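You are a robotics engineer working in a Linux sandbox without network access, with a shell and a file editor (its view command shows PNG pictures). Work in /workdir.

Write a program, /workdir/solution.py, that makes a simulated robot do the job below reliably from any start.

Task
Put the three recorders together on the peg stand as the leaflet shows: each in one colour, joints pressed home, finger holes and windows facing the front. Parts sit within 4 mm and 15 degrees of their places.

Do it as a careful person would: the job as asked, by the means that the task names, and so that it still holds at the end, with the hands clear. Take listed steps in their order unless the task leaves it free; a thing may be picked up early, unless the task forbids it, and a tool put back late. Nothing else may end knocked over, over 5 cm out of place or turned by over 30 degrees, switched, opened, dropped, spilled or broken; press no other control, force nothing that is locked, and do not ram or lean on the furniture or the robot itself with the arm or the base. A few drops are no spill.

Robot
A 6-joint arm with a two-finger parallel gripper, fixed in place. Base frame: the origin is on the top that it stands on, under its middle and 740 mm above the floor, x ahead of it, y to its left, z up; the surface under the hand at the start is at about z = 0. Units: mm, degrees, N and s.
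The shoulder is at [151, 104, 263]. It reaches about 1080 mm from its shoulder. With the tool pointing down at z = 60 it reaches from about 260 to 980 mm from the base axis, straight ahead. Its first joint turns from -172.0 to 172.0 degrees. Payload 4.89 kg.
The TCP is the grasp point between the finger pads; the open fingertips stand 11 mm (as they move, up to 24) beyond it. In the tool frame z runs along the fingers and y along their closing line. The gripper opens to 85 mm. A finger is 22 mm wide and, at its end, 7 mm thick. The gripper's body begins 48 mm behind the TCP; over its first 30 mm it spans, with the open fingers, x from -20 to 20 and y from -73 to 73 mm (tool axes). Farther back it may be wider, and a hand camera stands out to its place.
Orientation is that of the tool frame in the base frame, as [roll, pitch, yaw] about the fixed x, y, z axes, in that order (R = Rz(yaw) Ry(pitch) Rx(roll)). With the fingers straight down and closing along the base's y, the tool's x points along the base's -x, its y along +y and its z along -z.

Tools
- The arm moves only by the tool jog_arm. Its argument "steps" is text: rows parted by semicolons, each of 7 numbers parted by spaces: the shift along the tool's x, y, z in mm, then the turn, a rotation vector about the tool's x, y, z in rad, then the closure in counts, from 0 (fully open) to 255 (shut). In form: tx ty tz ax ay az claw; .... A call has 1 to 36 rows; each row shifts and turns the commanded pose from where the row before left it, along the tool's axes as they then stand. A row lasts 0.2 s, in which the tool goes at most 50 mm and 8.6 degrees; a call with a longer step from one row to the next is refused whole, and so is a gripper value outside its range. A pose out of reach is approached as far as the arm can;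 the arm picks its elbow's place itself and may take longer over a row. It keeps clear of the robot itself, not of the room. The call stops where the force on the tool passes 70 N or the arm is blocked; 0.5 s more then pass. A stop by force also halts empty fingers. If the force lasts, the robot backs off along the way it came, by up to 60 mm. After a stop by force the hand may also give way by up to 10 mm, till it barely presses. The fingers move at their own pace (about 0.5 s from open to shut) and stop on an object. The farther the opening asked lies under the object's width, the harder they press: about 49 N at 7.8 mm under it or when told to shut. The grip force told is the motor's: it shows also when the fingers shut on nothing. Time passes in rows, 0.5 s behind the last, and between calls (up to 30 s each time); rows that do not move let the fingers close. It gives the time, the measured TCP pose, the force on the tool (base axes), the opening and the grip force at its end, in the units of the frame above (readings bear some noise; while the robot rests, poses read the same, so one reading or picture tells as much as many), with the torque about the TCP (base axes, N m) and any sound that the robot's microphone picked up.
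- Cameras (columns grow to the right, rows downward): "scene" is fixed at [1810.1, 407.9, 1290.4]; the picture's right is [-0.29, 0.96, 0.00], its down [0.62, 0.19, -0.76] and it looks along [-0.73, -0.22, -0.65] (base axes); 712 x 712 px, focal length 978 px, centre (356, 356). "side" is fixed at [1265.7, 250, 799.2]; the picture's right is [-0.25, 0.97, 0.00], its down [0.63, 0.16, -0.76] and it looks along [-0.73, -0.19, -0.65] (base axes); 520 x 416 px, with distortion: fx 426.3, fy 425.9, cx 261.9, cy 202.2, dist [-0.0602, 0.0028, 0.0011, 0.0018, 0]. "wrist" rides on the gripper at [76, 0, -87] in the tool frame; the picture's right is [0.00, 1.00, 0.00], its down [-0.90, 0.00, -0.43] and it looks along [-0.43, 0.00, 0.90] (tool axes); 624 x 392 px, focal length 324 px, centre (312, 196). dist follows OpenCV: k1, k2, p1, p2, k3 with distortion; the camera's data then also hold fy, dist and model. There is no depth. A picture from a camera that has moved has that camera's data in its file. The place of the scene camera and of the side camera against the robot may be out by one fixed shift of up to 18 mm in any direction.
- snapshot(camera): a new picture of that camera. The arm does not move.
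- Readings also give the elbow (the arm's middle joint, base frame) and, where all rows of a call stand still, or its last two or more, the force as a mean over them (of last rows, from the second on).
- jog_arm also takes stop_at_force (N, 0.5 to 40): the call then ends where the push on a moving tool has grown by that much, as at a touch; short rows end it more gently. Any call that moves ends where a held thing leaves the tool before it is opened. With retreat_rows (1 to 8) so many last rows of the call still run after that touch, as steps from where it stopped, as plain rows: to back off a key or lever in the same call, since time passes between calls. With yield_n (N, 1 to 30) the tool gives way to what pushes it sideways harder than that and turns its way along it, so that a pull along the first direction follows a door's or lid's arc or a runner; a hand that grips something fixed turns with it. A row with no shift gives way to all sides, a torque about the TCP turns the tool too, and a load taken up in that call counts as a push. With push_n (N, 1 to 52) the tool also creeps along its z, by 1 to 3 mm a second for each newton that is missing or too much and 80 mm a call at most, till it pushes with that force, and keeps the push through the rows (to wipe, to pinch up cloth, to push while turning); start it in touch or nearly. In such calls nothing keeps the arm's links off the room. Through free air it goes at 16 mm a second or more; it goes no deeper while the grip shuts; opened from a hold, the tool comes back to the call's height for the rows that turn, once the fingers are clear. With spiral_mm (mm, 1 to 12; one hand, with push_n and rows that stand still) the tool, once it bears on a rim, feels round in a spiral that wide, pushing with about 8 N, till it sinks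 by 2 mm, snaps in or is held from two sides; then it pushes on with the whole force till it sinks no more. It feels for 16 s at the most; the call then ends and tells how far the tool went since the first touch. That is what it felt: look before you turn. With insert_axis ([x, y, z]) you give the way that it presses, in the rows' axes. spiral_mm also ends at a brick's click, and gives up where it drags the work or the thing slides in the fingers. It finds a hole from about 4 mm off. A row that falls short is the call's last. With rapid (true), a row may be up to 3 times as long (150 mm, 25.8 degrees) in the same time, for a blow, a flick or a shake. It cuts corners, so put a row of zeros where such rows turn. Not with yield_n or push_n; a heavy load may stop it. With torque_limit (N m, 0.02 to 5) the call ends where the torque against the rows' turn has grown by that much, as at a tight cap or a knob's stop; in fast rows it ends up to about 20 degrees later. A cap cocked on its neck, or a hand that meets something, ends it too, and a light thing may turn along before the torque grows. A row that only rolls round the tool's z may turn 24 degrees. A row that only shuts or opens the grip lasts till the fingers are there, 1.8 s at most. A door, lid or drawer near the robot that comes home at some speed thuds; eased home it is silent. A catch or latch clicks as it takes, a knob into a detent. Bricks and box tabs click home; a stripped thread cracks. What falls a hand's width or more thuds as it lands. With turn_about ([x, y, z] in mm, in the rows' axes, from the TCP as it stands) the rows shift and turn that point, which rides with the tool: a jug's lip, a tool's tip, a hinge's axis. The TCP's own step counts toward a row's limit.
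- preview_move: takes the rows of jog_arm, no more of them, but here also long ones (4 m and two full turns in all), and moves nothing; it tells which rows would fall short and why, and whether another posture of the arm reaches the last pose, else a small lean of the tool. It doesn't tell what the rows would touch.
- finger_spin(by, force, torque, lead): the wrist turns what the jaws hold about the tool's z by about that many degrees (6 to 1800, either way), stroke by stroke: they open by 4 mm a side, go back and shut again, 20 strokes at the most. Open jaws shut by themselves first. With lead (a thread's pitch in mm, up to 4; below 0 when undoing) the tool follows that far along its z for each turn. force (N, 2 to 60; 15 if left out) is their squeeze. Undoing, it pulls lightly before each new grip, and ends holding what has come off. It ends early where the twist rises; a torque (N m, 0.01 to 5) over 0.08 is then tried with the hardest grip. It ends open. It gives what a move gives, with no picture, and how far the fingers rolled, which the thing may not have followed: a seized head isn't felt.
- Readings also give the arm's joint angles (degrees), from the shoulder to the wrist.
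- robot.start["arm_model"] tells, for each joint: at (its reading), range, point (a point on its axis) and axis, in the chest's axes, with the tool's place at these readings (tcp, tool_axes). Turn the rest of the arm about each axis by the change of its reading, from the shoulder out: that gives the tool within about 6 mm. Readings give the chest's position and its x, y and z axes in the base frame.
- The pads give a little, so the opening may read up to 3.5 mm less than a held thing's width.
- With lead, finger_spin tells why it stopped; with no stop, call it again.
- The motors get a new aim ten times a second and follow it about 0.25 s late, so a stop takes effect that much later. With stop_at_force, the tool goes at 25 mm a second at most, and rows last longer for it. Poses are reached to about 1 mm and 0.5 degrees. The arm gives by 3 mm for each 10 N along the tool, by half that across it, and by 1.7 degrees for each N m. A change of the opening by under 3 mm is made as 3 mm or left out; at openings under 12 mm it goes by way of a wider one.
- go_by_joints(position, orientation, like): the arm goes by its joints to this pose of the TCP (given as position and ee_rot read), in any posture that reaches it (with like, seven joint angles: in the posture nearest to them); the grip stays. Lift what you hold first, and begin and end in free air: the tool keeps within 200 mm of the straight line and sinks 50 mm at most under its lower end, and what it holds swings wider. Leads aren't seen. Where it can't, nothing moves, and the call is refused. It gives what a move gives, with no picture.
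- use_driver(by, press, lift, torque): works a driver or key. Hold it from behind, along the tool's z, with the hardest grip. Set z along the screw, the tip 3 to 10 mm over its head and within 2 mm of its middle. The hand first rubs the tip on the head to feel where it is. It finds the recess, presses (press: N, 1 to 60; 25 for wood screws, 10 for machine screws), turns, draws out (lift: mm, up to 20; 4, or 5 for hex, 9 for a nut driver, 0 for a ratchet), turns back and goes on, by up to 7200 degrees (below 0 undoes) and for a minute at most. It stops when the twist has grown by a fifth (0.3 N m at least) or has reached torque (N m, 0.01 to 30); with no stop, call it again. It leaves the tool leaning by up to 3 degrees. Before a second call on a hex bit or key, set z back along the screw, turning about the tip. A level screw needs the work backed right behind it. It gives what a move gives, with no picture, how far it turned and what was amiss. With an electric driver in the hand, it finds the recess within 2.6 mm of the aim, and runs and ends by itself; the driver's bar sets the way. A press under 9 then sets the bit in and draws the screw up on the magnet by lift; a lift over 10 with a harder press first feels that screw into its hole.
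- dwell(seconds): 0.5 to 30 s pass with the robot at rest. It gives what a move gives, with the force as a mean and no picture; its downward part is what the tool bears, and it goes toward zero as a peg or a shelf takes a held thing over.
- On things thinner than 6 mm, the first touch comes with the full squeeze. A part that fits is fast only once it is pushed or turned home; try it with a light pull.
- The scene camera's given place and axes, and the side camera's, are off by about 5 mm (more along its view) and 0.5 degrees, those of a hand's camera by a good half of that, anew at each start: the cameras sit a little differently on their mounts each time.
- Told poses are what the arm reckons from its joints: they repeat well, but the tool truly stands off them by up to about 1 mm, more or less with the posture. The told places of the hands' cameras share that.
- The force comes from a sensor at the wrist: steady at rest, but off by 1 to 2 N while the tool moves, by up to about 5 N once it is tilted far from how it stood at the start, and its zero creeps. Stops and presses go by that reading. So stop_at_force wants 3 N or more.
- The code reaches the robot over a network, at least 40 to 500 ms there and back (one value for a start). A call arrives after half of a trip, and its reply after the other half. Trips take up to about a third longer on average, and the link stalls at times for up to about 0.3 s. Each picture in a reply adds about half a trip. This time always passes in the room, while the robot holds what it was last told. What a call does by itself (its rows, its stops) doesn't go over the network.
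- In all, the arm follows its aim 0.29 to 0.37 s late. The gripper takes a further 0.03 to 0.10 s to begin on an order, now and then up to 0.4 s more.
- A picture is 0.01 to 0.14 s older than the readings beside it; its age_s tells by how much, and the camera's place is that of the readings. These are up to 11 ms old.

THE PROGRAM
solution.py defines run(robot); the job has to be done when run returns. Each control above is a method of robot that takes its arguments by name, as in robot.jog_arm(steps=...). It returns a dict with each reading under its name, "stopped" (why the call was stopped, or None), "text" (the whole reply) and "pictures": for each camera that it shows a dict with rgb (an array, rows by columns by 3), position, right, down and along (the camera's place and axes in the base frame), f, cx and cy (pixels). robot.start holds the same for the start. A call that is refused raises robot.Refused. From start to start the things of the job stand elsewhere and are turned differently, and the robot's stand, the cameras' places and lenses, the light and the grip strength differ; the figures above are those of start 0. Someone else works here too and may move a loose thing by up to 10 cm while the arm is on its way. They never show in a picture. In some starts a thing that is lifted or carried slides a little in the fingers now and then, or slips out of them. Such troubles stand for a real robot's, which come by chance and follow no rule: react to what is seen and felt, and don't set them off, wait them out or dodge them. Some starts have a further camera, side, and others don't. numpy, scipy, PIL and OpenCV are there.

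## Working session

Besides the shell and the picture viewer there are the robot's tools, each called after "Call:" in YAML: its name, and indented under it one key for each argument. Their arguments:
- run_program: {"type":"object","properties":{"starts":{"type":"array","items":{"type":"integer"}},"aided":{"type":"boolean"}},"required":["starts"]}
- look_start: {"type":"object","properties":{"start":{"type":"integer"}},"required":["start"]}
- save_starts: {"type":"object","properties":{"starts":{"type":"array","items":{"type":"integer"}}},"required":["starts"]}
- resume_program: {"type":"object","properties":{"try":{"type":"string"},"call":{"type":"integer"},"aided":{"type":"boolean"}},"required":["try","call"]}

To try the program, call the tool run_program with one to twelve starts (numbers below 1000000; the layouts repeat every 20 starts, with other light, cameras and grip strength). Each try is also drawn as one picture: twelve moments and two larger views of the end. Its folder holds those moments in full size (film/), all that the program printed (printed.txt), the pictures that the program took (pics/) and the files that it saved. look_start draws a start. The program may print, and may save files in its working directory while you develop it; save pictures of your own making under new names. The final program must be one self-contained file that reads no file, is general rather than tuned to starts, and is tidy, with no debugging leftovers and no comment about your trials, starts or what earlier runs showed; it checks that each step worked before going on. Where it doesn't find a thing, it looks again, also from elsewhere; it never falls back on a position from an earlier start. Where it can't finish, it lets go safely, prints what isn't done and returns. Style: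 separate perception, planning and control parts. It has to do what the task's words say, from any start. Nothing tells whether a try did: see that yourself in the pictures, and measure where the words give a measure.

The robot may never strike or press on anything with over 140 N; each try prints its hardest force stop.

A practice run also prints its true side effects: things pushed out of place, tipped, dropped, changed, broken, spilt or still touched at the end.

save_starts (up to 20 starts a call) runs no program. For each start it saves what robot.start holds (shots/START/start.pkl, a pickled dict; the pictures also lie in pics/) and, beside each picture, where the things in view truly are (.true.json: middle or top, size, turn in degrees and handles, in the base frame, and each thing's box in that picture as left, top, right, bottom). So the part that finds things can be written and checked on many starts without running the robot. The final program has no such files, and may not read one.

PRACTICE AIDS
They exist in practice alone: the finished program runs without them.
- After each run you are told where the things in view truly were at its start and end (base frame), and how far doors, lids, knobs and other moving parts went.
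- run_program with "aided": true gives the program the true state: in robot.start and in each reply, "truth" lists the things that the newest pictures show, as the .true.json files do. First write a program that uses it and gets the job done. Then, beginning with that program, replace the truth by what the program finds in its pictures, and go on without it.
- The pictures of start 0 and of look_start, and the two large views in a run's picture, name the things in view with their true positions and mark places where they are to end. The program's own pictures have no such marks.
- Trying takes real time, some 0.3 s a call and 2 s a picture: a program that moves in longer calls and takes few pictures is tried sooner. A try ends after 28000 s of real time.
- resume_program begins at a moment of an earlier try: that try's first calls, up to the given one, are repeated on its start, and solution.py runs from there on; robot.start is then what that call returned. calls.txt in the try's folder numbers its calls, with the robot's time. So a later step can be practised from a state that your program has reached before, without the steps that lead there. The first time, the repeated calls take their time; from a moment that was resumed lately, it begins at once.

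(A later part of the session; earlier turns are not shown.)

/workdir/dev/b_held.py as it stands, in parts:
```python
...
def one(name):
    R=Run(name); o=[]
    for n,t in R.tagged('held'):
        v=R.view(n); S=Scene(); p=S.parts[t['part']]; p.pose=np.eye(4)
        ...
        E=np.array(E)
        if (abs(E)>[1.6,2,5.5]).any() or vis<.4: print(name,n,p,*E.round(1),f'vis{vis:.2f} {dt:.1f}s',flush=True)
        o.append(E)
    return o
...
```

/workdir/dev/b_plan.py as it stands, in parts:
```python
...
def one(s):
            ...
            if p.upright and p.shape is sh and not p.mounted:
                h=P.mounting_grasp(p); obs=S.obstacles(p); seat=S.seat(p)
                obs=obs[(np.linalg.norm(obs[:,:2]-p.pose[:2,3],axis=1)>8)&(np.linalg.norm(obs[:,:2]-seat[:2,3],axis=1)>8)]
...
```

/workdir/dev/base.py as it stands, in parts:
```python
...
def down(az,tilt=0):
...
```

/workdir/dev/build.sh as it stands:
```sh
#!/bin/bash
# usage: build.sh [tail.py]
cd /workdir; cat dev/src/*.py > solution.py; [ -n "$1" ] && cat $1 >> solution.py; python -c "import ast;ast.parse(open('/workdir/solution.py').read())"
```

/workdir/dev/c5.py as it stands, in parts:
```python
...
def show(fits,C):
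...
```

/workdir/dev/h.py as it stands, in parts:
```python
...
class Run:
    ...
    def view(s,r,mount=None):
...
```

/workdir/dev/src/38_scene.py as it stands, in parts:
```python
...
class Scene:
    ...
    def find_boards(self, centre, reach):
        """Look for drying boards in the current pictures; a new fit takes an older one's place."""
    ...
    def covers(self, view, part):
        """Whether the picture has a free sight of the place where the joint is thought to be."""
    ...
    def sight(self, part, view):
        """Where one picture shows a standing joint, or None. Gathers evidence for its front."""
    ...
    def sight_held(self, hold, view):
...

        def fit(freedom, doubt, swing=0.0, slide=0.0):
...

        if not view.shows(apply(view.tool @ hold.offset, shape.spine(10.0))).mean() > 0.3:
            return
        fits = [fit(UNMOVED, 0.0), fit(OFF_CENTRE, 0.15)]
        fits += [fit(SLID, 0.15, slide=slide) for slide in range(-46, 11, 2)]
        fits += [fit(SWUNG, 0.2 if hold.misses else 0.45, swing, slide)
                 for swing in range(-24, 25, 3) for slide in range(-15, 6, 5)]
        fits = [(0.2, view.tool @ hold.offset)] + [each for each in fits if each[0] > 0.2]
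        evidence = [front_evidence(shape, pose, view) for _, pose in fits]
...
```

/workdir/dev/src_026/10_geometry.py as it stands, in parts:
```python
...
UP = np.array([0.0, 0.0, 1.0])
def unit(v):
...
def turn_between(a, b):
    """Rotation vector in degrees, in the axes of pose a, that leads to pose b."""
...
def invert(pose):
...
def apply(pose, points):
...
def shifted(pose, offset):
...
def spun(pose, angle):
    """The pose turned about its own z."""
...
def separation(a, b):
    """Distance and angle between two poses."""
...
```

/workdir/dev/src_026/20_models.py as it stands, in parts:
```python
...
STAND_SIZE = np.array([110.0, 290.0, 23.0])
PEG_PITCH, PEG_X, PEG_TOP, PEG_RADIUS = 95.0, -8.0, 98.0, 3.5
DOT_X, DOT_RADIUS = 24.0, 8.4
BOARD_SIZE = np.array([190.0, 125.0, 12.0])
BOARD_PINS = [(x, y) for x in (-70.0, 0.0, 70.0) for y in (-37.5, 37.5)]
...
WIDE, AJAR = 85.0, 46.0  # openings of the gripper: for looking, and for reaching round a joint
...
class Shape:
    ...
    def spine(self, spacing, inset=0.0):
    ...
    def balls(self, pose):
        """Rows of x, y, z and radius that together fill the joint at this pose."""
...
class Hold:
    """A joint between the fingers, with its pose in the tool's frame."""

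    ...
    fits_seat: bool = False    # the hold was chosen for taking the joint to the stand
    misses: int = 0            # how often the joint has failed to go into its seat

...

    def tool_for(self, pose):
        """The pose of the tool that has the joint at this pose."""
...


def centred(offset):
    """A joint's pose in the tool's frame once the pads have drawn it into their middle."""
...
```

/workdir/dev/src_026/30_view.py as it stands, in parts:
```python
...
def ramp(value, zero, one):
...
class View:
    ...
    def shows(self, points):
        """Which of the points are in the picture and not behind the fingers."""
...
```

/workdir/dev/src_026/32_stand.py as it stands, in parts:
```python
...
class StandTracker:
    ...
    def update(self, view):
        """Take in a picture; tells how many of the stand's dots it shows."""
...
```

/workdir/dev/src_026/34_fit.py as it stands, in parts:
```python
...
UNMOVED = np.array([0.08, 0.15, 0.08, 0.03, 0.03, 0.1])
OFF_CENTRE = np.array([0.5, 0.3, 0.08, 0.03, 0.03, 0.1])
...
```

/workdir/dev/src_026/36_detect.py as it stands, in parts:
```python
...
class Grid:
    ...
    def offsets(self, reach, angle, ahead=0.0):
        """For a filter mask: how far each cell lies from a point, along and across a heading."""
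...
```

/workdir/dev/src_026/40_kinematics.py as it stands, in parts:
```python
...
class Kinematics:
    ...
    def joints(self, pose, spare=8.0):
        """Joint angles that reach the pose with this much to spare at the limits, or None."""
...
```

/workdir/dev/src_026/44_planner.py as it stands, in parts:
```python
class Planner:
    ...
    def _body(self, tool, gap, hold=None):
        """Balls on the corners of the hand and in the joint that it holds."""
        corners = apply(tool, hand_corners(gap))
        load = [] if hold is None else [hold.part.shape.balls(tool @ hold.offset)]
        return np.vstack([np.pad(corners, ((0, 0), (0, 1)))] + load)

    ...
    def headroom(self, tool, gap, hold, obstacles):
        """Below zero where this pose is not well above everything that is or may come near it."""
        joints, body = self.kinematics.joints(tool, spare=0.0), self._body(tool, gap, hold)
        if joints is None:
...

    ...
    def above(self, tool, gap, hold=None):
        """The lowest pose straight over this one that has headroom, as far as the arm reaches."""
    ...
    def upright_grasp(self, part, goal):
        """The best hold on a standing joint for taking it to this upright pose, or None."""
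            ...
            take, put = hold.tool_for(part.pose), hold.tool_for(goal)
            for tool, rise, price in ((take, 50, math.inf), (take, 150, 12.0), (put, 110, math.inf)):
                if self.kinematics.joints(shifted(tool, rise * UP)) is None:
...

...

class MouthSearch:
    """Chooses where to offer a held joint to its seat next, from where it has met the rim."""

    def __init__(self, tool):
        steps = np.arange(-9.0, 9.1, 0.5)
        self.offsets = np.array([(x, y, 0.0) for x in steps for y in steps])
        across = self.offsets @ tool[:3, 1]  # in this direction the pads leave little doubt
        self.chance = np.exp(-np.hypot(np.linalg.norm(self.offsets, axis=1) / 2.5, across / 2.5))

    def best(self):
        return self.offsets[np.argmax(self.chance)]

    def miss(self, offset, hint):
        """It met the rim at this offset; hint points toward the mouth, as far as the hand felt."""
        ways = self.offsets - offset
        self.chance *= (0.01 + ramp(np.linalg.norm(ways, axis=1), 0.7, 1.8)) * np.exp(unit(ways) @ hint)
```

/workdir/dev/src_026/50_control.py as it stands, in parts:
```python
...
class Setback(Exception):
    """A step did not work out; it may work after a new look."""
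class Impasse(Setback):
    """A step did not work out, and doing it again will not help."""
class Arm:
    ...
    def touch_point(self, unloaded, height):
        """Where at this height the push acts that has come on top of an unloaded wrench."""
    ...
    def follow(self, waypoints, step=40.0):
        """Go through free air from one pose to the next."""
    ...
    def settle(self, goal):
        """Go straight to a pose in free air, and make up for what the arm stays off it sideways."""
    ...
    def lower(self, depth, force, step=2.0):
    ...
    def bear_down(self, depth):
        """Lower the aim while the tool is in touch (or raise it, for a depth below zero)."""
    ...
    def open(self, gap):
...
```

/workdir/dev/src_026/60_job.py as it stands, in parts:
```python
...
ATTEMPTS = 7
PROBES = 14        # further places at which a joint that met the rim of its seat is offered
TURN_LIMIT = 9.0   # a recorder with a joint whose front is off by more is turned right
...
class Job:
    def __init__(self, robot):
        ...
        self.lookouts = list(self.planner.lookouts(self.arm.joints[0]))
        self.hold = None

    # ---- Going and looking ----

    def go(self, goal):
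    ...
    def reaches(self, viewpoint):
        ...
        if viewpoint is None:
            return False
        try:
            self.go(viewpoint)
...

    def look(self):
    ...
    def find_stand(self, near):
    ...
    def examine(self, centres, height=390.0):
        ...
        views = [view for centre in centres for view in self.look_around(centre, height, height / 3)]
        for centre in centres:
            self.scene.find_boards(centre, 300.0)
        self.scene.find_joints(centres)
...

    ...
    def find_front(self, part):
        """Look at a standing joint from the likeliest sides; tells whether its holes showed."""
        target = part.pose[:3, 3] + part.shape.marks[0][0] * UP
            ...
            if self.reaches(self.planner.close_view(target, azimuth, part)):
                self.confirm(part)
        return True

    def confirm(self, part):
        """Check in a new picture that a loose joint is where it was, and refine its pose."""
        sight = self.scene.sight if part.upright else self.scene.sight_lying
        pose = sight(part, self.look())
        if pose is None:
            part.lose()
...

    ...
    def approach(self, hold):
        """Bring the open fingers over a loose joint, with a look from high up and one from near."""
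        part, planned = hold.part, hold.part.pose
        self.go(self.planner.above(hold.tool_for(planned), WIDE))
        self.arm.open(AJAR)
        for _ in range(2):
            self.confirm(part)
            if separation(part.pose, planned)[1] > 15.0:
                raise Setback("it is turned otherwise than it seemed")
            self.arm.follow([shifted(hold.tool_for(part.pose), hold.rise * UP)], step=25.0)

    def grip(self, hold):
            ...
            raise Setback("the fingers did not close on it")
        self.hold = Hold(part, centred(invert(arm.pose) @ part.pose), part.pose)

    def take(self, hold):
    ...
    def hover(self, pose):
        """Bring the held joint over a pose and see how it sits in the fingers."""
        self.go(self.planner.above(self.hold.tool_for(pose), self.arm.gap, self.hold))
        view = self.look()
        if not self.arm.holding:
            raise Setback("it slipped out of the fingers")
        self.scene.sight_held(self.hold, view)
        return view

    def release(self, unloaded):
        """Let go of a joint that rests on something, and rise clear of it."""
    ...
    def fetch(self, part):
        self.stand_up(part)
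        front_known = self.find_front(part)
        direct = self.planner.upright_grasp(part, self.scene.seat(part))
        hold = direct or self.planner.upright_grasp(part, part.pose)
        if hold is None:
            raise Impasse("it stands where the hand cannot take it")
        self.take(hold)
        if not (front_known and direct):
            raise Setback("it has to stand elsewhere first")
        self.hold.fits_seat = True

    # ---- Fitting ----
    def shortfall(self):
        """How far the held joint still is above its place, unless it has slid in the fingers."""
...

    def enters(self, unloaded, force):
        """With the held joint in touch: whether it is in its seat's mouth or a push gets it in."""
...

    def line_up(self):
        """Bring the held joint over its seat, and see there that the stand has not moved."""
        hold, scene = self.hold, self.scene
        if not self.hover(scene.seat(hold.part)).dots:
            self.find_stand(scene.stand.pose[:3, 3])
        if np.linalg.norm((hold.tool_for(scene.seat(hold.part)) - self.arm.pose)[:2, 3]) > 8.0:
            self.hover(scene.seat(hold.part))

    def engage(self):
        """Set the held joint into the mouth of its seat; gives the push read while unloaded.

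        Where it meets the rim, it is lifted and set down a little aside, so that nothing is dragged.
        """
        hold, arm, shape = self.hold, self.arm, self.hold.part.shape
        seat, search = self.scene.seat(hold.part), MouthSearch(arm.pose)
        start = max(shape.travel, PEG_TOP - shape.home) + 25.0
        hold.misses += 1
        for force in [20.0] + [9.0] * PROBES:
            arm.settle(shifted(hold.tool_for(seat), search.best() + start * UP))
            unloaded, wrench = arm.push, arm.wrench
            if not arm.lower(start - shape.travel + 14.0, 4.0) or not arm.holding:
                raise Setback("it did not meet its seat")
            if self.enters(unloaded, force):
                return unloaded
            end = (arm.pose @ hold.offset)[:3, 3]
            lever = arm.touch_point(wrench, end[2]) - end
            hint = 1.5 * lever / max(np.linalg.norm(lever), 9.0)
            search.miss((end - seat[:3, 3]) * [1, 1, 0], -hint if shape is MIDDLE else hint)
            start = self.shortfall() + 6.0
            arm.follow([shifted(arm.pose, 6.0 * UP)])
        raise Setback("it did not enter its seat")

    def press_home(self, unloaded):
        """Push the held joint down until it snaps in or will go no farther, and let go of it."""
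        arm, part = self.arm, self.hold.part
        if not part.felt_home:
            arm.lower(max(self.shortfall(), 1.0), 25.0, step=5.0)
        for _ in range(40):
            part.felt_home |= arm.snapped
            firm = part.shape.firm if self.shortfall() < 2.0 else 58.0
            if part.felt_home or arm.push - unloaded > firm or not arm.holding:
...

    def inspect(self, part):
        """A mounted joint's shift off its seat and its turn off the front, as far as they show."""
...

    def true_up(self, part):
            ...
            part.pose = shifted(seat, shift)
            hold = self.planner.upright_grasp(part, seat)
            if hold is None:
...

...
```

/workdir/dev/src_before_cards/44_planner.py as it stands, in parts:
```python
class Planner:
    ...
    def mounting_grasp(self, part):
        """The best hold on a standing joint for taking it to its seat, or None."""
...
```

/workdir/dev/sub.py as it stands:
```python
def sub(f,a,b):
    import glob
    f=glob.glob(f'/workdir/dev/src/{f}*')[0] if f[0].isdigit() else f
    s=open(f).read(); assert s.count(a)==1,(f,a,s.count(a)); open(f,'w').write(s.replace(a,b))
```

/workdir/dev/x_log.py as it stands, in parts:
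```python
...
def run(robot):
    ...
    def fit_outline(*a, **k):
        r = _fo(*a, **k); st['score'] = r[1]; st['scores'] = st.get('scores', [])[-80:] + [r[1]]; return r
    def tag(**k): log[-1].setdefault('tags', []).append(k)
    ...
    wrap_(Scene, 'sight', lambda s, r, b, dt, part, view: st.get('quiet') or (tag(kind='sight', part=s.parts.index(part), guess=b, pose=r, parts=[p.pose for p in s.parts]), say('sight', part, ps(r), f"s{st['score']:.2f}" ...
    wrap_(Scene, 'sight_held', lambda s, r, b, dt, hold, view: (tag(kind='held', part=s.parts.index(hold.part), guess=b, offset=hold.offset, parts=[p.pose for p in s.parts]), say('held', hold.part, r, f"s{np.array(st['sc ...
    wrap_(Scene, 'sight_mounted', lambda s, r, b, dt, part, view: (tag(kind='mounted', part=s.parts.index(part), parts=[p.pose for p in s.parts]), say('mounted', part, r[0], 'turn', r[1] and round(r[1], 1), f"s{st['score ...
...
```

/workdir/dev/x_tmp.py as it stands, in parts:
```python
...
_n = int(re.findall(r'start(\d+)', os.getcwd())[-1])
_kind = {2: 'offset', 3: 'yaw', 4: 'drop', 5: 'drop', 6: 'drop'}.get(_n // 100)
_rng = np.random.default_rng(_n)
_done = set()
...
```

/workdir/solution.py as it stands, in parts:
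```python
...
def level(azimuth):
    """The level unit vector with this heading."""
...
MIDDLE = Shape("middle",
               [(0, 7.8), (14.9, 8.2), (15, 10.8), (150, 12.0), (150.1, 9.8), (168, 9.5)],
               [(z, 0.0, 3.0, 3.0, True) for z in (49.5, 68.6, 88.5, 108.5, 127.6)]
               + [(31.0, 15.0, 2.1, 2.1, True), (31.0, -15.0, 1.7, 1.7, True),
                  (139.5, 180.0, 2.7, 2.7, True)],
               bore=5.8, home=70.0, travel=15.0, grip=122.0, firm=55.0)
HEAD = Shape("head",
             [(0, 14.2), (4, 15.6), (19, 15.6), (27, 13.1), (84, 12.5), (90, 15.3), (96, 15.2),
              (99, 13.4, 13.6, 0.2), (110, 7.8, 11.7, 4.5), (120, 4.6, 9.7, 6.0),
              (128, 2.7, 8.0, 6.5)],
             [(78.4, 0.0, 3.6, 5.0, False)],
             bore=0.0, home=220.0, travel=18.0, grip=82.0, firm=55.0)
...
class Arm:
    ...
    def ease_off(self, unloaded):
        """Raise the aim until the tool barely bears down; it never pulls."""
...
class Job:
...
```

```bash
cd /workdir/dev; export OMP_NUM_THREADS=1 OPENBLAS_NUM_THREADS=1; cat > e.py <<'E'
from sub import sub
sub('38','''        if not view.shows(apply(view.tool @ hold.offset, shape.spine(10.0))).mean() > 0.3:
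            return
        fits = [fit(UNMOVED, 0.0), fit(OFF_CENTRE, 0.15)]
        fits += [fit(SLID, 0.15, slide=slide) for slide in range(-46, 11, 2)]
''','''        fits = [fit(UNMOVED, 0.0), fit(OFF_CENTRE, 0.15)]
        if fits[0][0] == 0.0:  # held so that the camera has no sight of it
            return
        fits += [fit(SLID, 0.3, slide=slide) for slide in range(-46, 25 if hold.misses else 0, 2)]
''')
sub('38','''0.2 if hold.misses else 0.45''','''0.3 if hold.misses else 0.5''')
sub('44','''self.kinematics.joints(tool, spare=0.0), self._body(tool, gap, hold)''','''self.kinematics.joints(tool, spare=-3.0), self._body(tool, gap, hold)''')
sub('44','''        load = [] if hold is None else [hold.part.shape.balls(tool @ hold.offset)]
''','''        load = [hold.part.shape.balls(shifted(tool @ hold.offset, -sag * UP))
                for sag in (0.0, 25.0) if hold is not None]
''')
sub('44','''"""Balls on the corners of the hand and in the joint that it holds."""''','''"""Balls on the corners of the hand and in the joint that it holds, which may slide down."""''')
s=open('src/44_planner.py').read()
i=s.index('class MouthSearch')
s=s[:i]+'''class MouthSearch:
    """Chooses where to offer a held joint to its seat next, from where it has met a rim."""

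    def __init__(self, tool):
        steps = np.arange(-9.0, 9.1, 0.5)
        self.offsets = np.array([(x, y, 0.0) for x in steps for y in steps])
        across = self.offsets @ tool[:3, 1]  # in this direction the pads leave little doubt
        self.chance = np.exp(-np.hypot(np.linalg.norm(self.offsets, axis=1) / 2.5, across / 1.5))

    def best(self):
        return self.offsets[np.argmax(self.chance)]

    def miss(self, offset, play, hint):
        """It met a rim at this offset; hint points toward the mouth, as far as the hand felt."""
        ways = self.offsets - offset
        far = ramp(np.linalg.norm(ways, axis=1), 0.7 * play, 1.8 * play)
        self.chance *= (0.01 + far) * np.exp(unit(ways) @ hint)

    def near(self, offset, play):
        """The mouth is likely to be within this distance of the offset."""
        self.chance *= 0.1 + ramp(np.linalg.norm(self.offsets - offset, axis=1), 2.0 * play, play)


'''
open('src/44_planner.py','w').write(s)
sub('20','''PEG_PITCH, PEG_X, PEG_TOP, PEG_RADIUS = 95.0, -8.0, 98.0, 3.5
''','''PEG_PITCH, PEG_X, PEG_TOP, PEG_RADIUS = 95.0, -8.0, 98.0, 3.5
MOUTH_PLAY, PEG_PLAY = 1.0, 2.0  # how far off a joint finds its mouth, and a middle passes the peg
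''')
sub('60','''        for centre in centres:
            self.scene.find_boards(centre, 300.0)''','''        if len(views) < 3:
            return
        for centre in centres:
            self.scene.find_boards(centre, 300.0)''')
sub('60','''        """Look at a standing joint from the likeliest sides; tells whether its holes showed."""''','''        """Look at a standing joint from the likeliest sides until its holes show."""''')
sub('60','''                return False
            azimuth''','''                return
            azimuth''')
sub('60','''                self.confirm(part)
        return True
''','''                self.confirm(part)
''')
sub('60','''        sight = self.scene.sight if part.upright else self.scene.sight_lying
        pose = sight(part, self.look())
''','''        view = self.look()
        if not self.scene.covers(view, part):
            return
        pose = (self.scene.sight if part.upright else self.scene.sight_lying)(part, view)
''')
sub('60','''        part, planned = hold.part, hold.part.pose
        self.go(self.planner.above(hold.tool_for(planned), WIDE))
        self.arm.open(AJAR)
        for _ in range(2):
            self.confirm(part)
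            if separation(part.pose, planned)[1] > 15.0:
''','''        part, planned = hold.part, hold.tool_for(hold.part.pose)
        self.go(self.planner.above(planned, WIDE))
        self.arm.open(AJAR)
        for _ in range(2):
            before = part.pose
            self.confirm(part)
            if not part.upright:  # the hand does not follow a lying joint's roll
                hold.offset = spun(hold.offset, turn_between(before, part.pose)[2])
            if separation(hold.tool_for(part.pose), planned)[1] > 15.0:
''')
sub('60','''        self.hold = Hold(part, centred(invert(arm.pose) @ part.pose), part.pose)
''','''        self.hold = Hold(part, centred(invert(arm.pose) @ part.pose), part.pose,
                         hold.fits_seat and part.front_known)
''')
sub('60','''        front_known = self.find_front(part)
        direct = self.planner.upright_grasp(part, self.scene.seat(part))
        hold = direct or self.planner.upright_grasp(part, part.pose)
        if hold is None:
            raise Impasse("it stands where the hand cannot take it")
        self.take(hold)
        if not (front_known and direct):
            raise Setback("it has to stand elsewhere first")
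        self.hold.fits_seat = True
''','''        self.find_front(part)
        direct = self.planner.upright_grasp(part, self.scene.seat(part))
        hold = direct or self.planner.upright_grasp(part, part.pose)
        if hold is None:
            raise Impasse("it stands where the hand cannot take it")
        hold.fits_seat = hold is direct
        self.take(hold)
        if not self.hold.fits_seat:
            raise Setback("it has to stand elsewhere first")
''')
s=open('src/60_job.py').read()
i=s.index('    def enters('); j=s.index('    def inspect(')
s=s[:i]+'''    def line_up(self):
        """Bring the held joint over its seat, and see there that the stand has not moved."""
        hold, scene = self.hold, self.scene
        if not self.hover(scene.seat(hold.part)).dots:
            self.find_stand(scene.stand.pose[:3, 3])
        if np.linalg.norm((hold.tool_for(scene.seat(hold.part)) - self.arm.pose)[:2, 3]) > 8.0:
            self.hover(scene.seat(hold.part))

    def enters(self, unloaded, force):
        """Lower the held joint into touch; tells whether it is in the mouth or a push gets it in."""
        arm, travel = self.arm, self.hold.part.shape.travel
        for _ in range(4):
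            if not arm.lower(self.shortfall() - travel + 20.0, 4.0) or not arm.holding:
                break
            touched = self.shortfall()
            if touched < travel - 3.0:
                return True
            arm.bear_down(2.5)
            if touched - self.shortfall() > 1.2 and arm.push - unloaded < 3.0:
                continue  # it only grazed something
            for _ in range(8):
                if touched - self.shortfall() < 4.5 and arm.push - unloaded < force(touched):
                    arm.bear_down(2.5)
            return touched - self.shortfall() >= 4.5
        raise Setback("it did not meet its seat")

    def engage(self):
        """Set the held joint into the mouth of its seat; gives the push read while unloaded.

        Where it meets a rim, it is lifted and set down a little aside, so that nothing is dragged.
        """
        hold, arm, shape = self.hold, self.arm, self.hold.part.shape
        seat, search, rims = self.scene.seat(hold.part), MouthSearch(arm.pose), []
        peg = max(PEG_TOP - shape.home - shape.travel, 0.0)  # how far it stands out of the mouth
        height = shape.travel + peg + 45.0
        for _ in range(PROBES):
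            arm.settle(shifted(hold.tool_for(seat), search.best() + height * UP))
            unloaded, wrench = arm.push, arm.wrench
            if self.enters(unloaded, lambda at: 20.0 if at < min(rims, default=height) - 2.0 else 9.0):
                return unloaded
            rims.append(self.shortfall())
            end = (arm.pose @ hold.offset)[:3, 3]
            aside, lever = (end - seat[:3, 3]) * [1, 1, 0], arm.touch_point(wrench, end[2]) - end
            hint = 1.5 * lever / max(np.linalg.norm(lever), 9.0)
            if not peg:
                search.miss(aside, MOUTH_PLAY, hint)
            elif rims[-1] > shape.travel + peg / 2:
                search.miss(aside, PEG_PLAY, np.zeros(3))
            else:
                search.near(aside, PEG_PLAY)
                search.miss(aside, MOUTH_PLAY, -hint)
            height = max(*rims, shape.travel + peg) + 6.0
            arm.follow([shifted(arm.pose, (height - rims[-1]) * UP)], step=15.0)
        raise Setback("it did not enter its seat")

    def press_home(self, unloaded):
        """Push the held joint down until it snaps in or will go no farther, and let go of it."""
        arm, part = self.arm, self.hold.part
        if not (part.felt_home or arm.snapped):
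            arm.lower(max(self.shortfall(), 1.0), 25.0, step=5.0)
        for _ in range(40):
            part.felt_home |= arm.snapped
            firm = part.shape.firm if self.shortfall() < 2.0 else 58.0
            if part.felt_home or arm.push - unloaded > firm or not arm.holding:
                break
            arm.bear_down(3.0)
        if not part.felt_home and self.shortfall() > part.shape.travel - 4.0:
            raise Setback("it does not go down")
        part.mounted = True
        self.release(unloaded)
        part.pose = self.scene.seat(part)

'''+s[j:]
open('src/60_job.py','w').write(s)
sub('60','''PROBES = 14        # further places at which a joint that met the rim of its seat is offered''','''PROBES = 15        # at so many places a joint is offered to its seat before a new look''')
sub('60','''upright_grasp(part, seat)''','''upright_grasp(part, spun(seat, twist))''')
sub('60','''            self.hold = None
        with contextlib''','''            self.hold = None
        if self.hold is not None:
            self.hold.misses += 1
        with contextlib''')
sub('20','''    misses: int = 0            # how often the joint has failed to go into its seat''','''    misses: int = 0            # how many setbacks there have been with this hold''')
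sub('44','(put, 110, math.inf)','(put, 120, math.inf)')
sub('x_log.py',"st['scores'][-70:-68] + [max(st['scores'][-68:])]","st['scores'][:2] + [max(st['scores'])]")
sub('x_log.py',"lambda s, hold, view: hold.offset.copy())","lambda s, hold, view: st.update(scores=[]) or hold.offset.copy())")
sub('x_log.py',"st.get('scores', [])[-80:]","st.get('scores', [])[-200:]")
E
python e.py; sed -i 's/(abs(E)>\[1.6,2,5.5\]).any() or vis<.4/(abs(E[:,:2])>[3,2.6]).any()/' b_held.py; python b_held.py ../runs/024_start{22,28,31} ../runs/026_start{21,406,410,518}
```

```text
024_start22 210 ivory middle joint [  0.5  -0.1 -12.8] [ 0.5 -0.1 -0.4] [ 0.4  5.  -0.3] vis0.89 0.7s
024_start28 301 blue head joint [1.2 0.4 5.1] [ 0.7  0.4 -0.6] [ 1.1 -3.9 -0.8] vis0.93 0.9s
024_start31 69 red foot joint [ 0.5 11.   3.4] [0.6 1.1 2.8] [0.5 0.6 2.9] vis1.00 0.7s
024_start31 257 blue middle joint [0.7 4.9 0.9] [1.  4.9 0.9] [0.7 0.9 0.4] vis0.94 1.2s
024_start31 384 ivory head joint [1.3 2.9 0. ] [ 1.1 -7.1  0. ] [1.3 2.9 0. ] vis0.43 0.0s
026_start21 244 blue middle joint [ 0.2 -0.4 -0.6] [ 1.6 -8.7 -0.6] [ 0.2 -0.4 -0.5] vis0.89 0.7s
026_start21 259 blue middle joint [ 1.6 -8.   0. ] [ 1.6 -8.   0. ] [ 1.1 -2.3 -1.2] vis0.94 0.9s
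026_start406 324 ivory middle joint [ 0.4  5.2 -1.3] [ 0.5  5.2 -1.3] [ 0.4  1.3 -0.6] vis0.89 0.8s
026_start406 354 blue middle joint [  0.8  43.5 -15.4] [  0.8  43.5 -15.4] [ 0.7  0.6 -2.4] vis0.89 1.0s
026_start410 160 blue foot joint [ 1.8 -4.   2.4] [1.4 2.7 2.4] [1.3 2.4 2.4] vis1.00 0.6s
026_start518 620 red middle joint [0.6 1.2 0.9] [  0.7 -12.8   0.9] [0.6 1.2 0.9] vis0.72 0.0s
83 [[[0.68 0.32 1.14]
  [0.7  0.33 1.01]
  [0.67 0.32 1.05]]

 [[1.2  1.35 7.01]
  [1.13 2.31 4.1 ]
  [1.14 1.25 2.99]]]
```

```bash
cd /workdir/dev; export OMP_NUM_THREADS=1 OPENBLAS_NUM_THREADS=1; cat > e.py <<'E'
from sub import sub
sub('60','''    def enters(self, unloaded, force):
        """Lower the held joint into touch; tells whether it is in the mouth or a push gets it in."""
''','''    def enters(self, unloaded, known_rim):
        """Lower the held joint into touch; tells whether it is in the mouth or a push gets it in.

        At the height of a rim that it has met before, the push is a light one.
        """
''')
sub('60','''            for _ in range(8):
                if touched - self.shortfall() < 4.5 and arm.push - unloaded < force(touched):
''','''            force = 20.0 if touched < known_rim - 2.0 else 9.0
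            for _ in range(8):
                if touched - self.shortfall() < 4.5 and arm.push - unloaded < force:
''')
sub('60','''lambda at: 20.0 if at < min(rims, default=height) - 2.0 else 9.0)''','''min(rims, default=math.inf))''')
sub('x_fault.py',"6: 'drop'}","6: 'drop', 7: 'lean'}")
sub('b_plan.py',"P.mounting_grasp(p)","P.upright_grasp(p,S.seat(p))")
E
python e.py; cat >> x_fault.py <<'E'
_release = Job.release
def release(self, unloaded):
    p = self.hold.part
    if _kind == 'lean' and p.mounted and p.shape is (MIDDLE if p.colour == 'blue' else HEAD) and (p, 0) not in _done:
        _done.add((p, 0)); self.arm.ease_off(unloaded)
        self.arm.follow([shifted(self.arm.aim, 5 * level(_rng.uniform(0, 360)))], step=2)
    _release(self, unloaded)
Job.release = release
E
cat x_fault.py x_log.py > x_tmp.py; ./build.sh dev/x_tmp.py; python -m pyflakes ../solution.py 2>/dev/null | head
```

```text
(no output)
```

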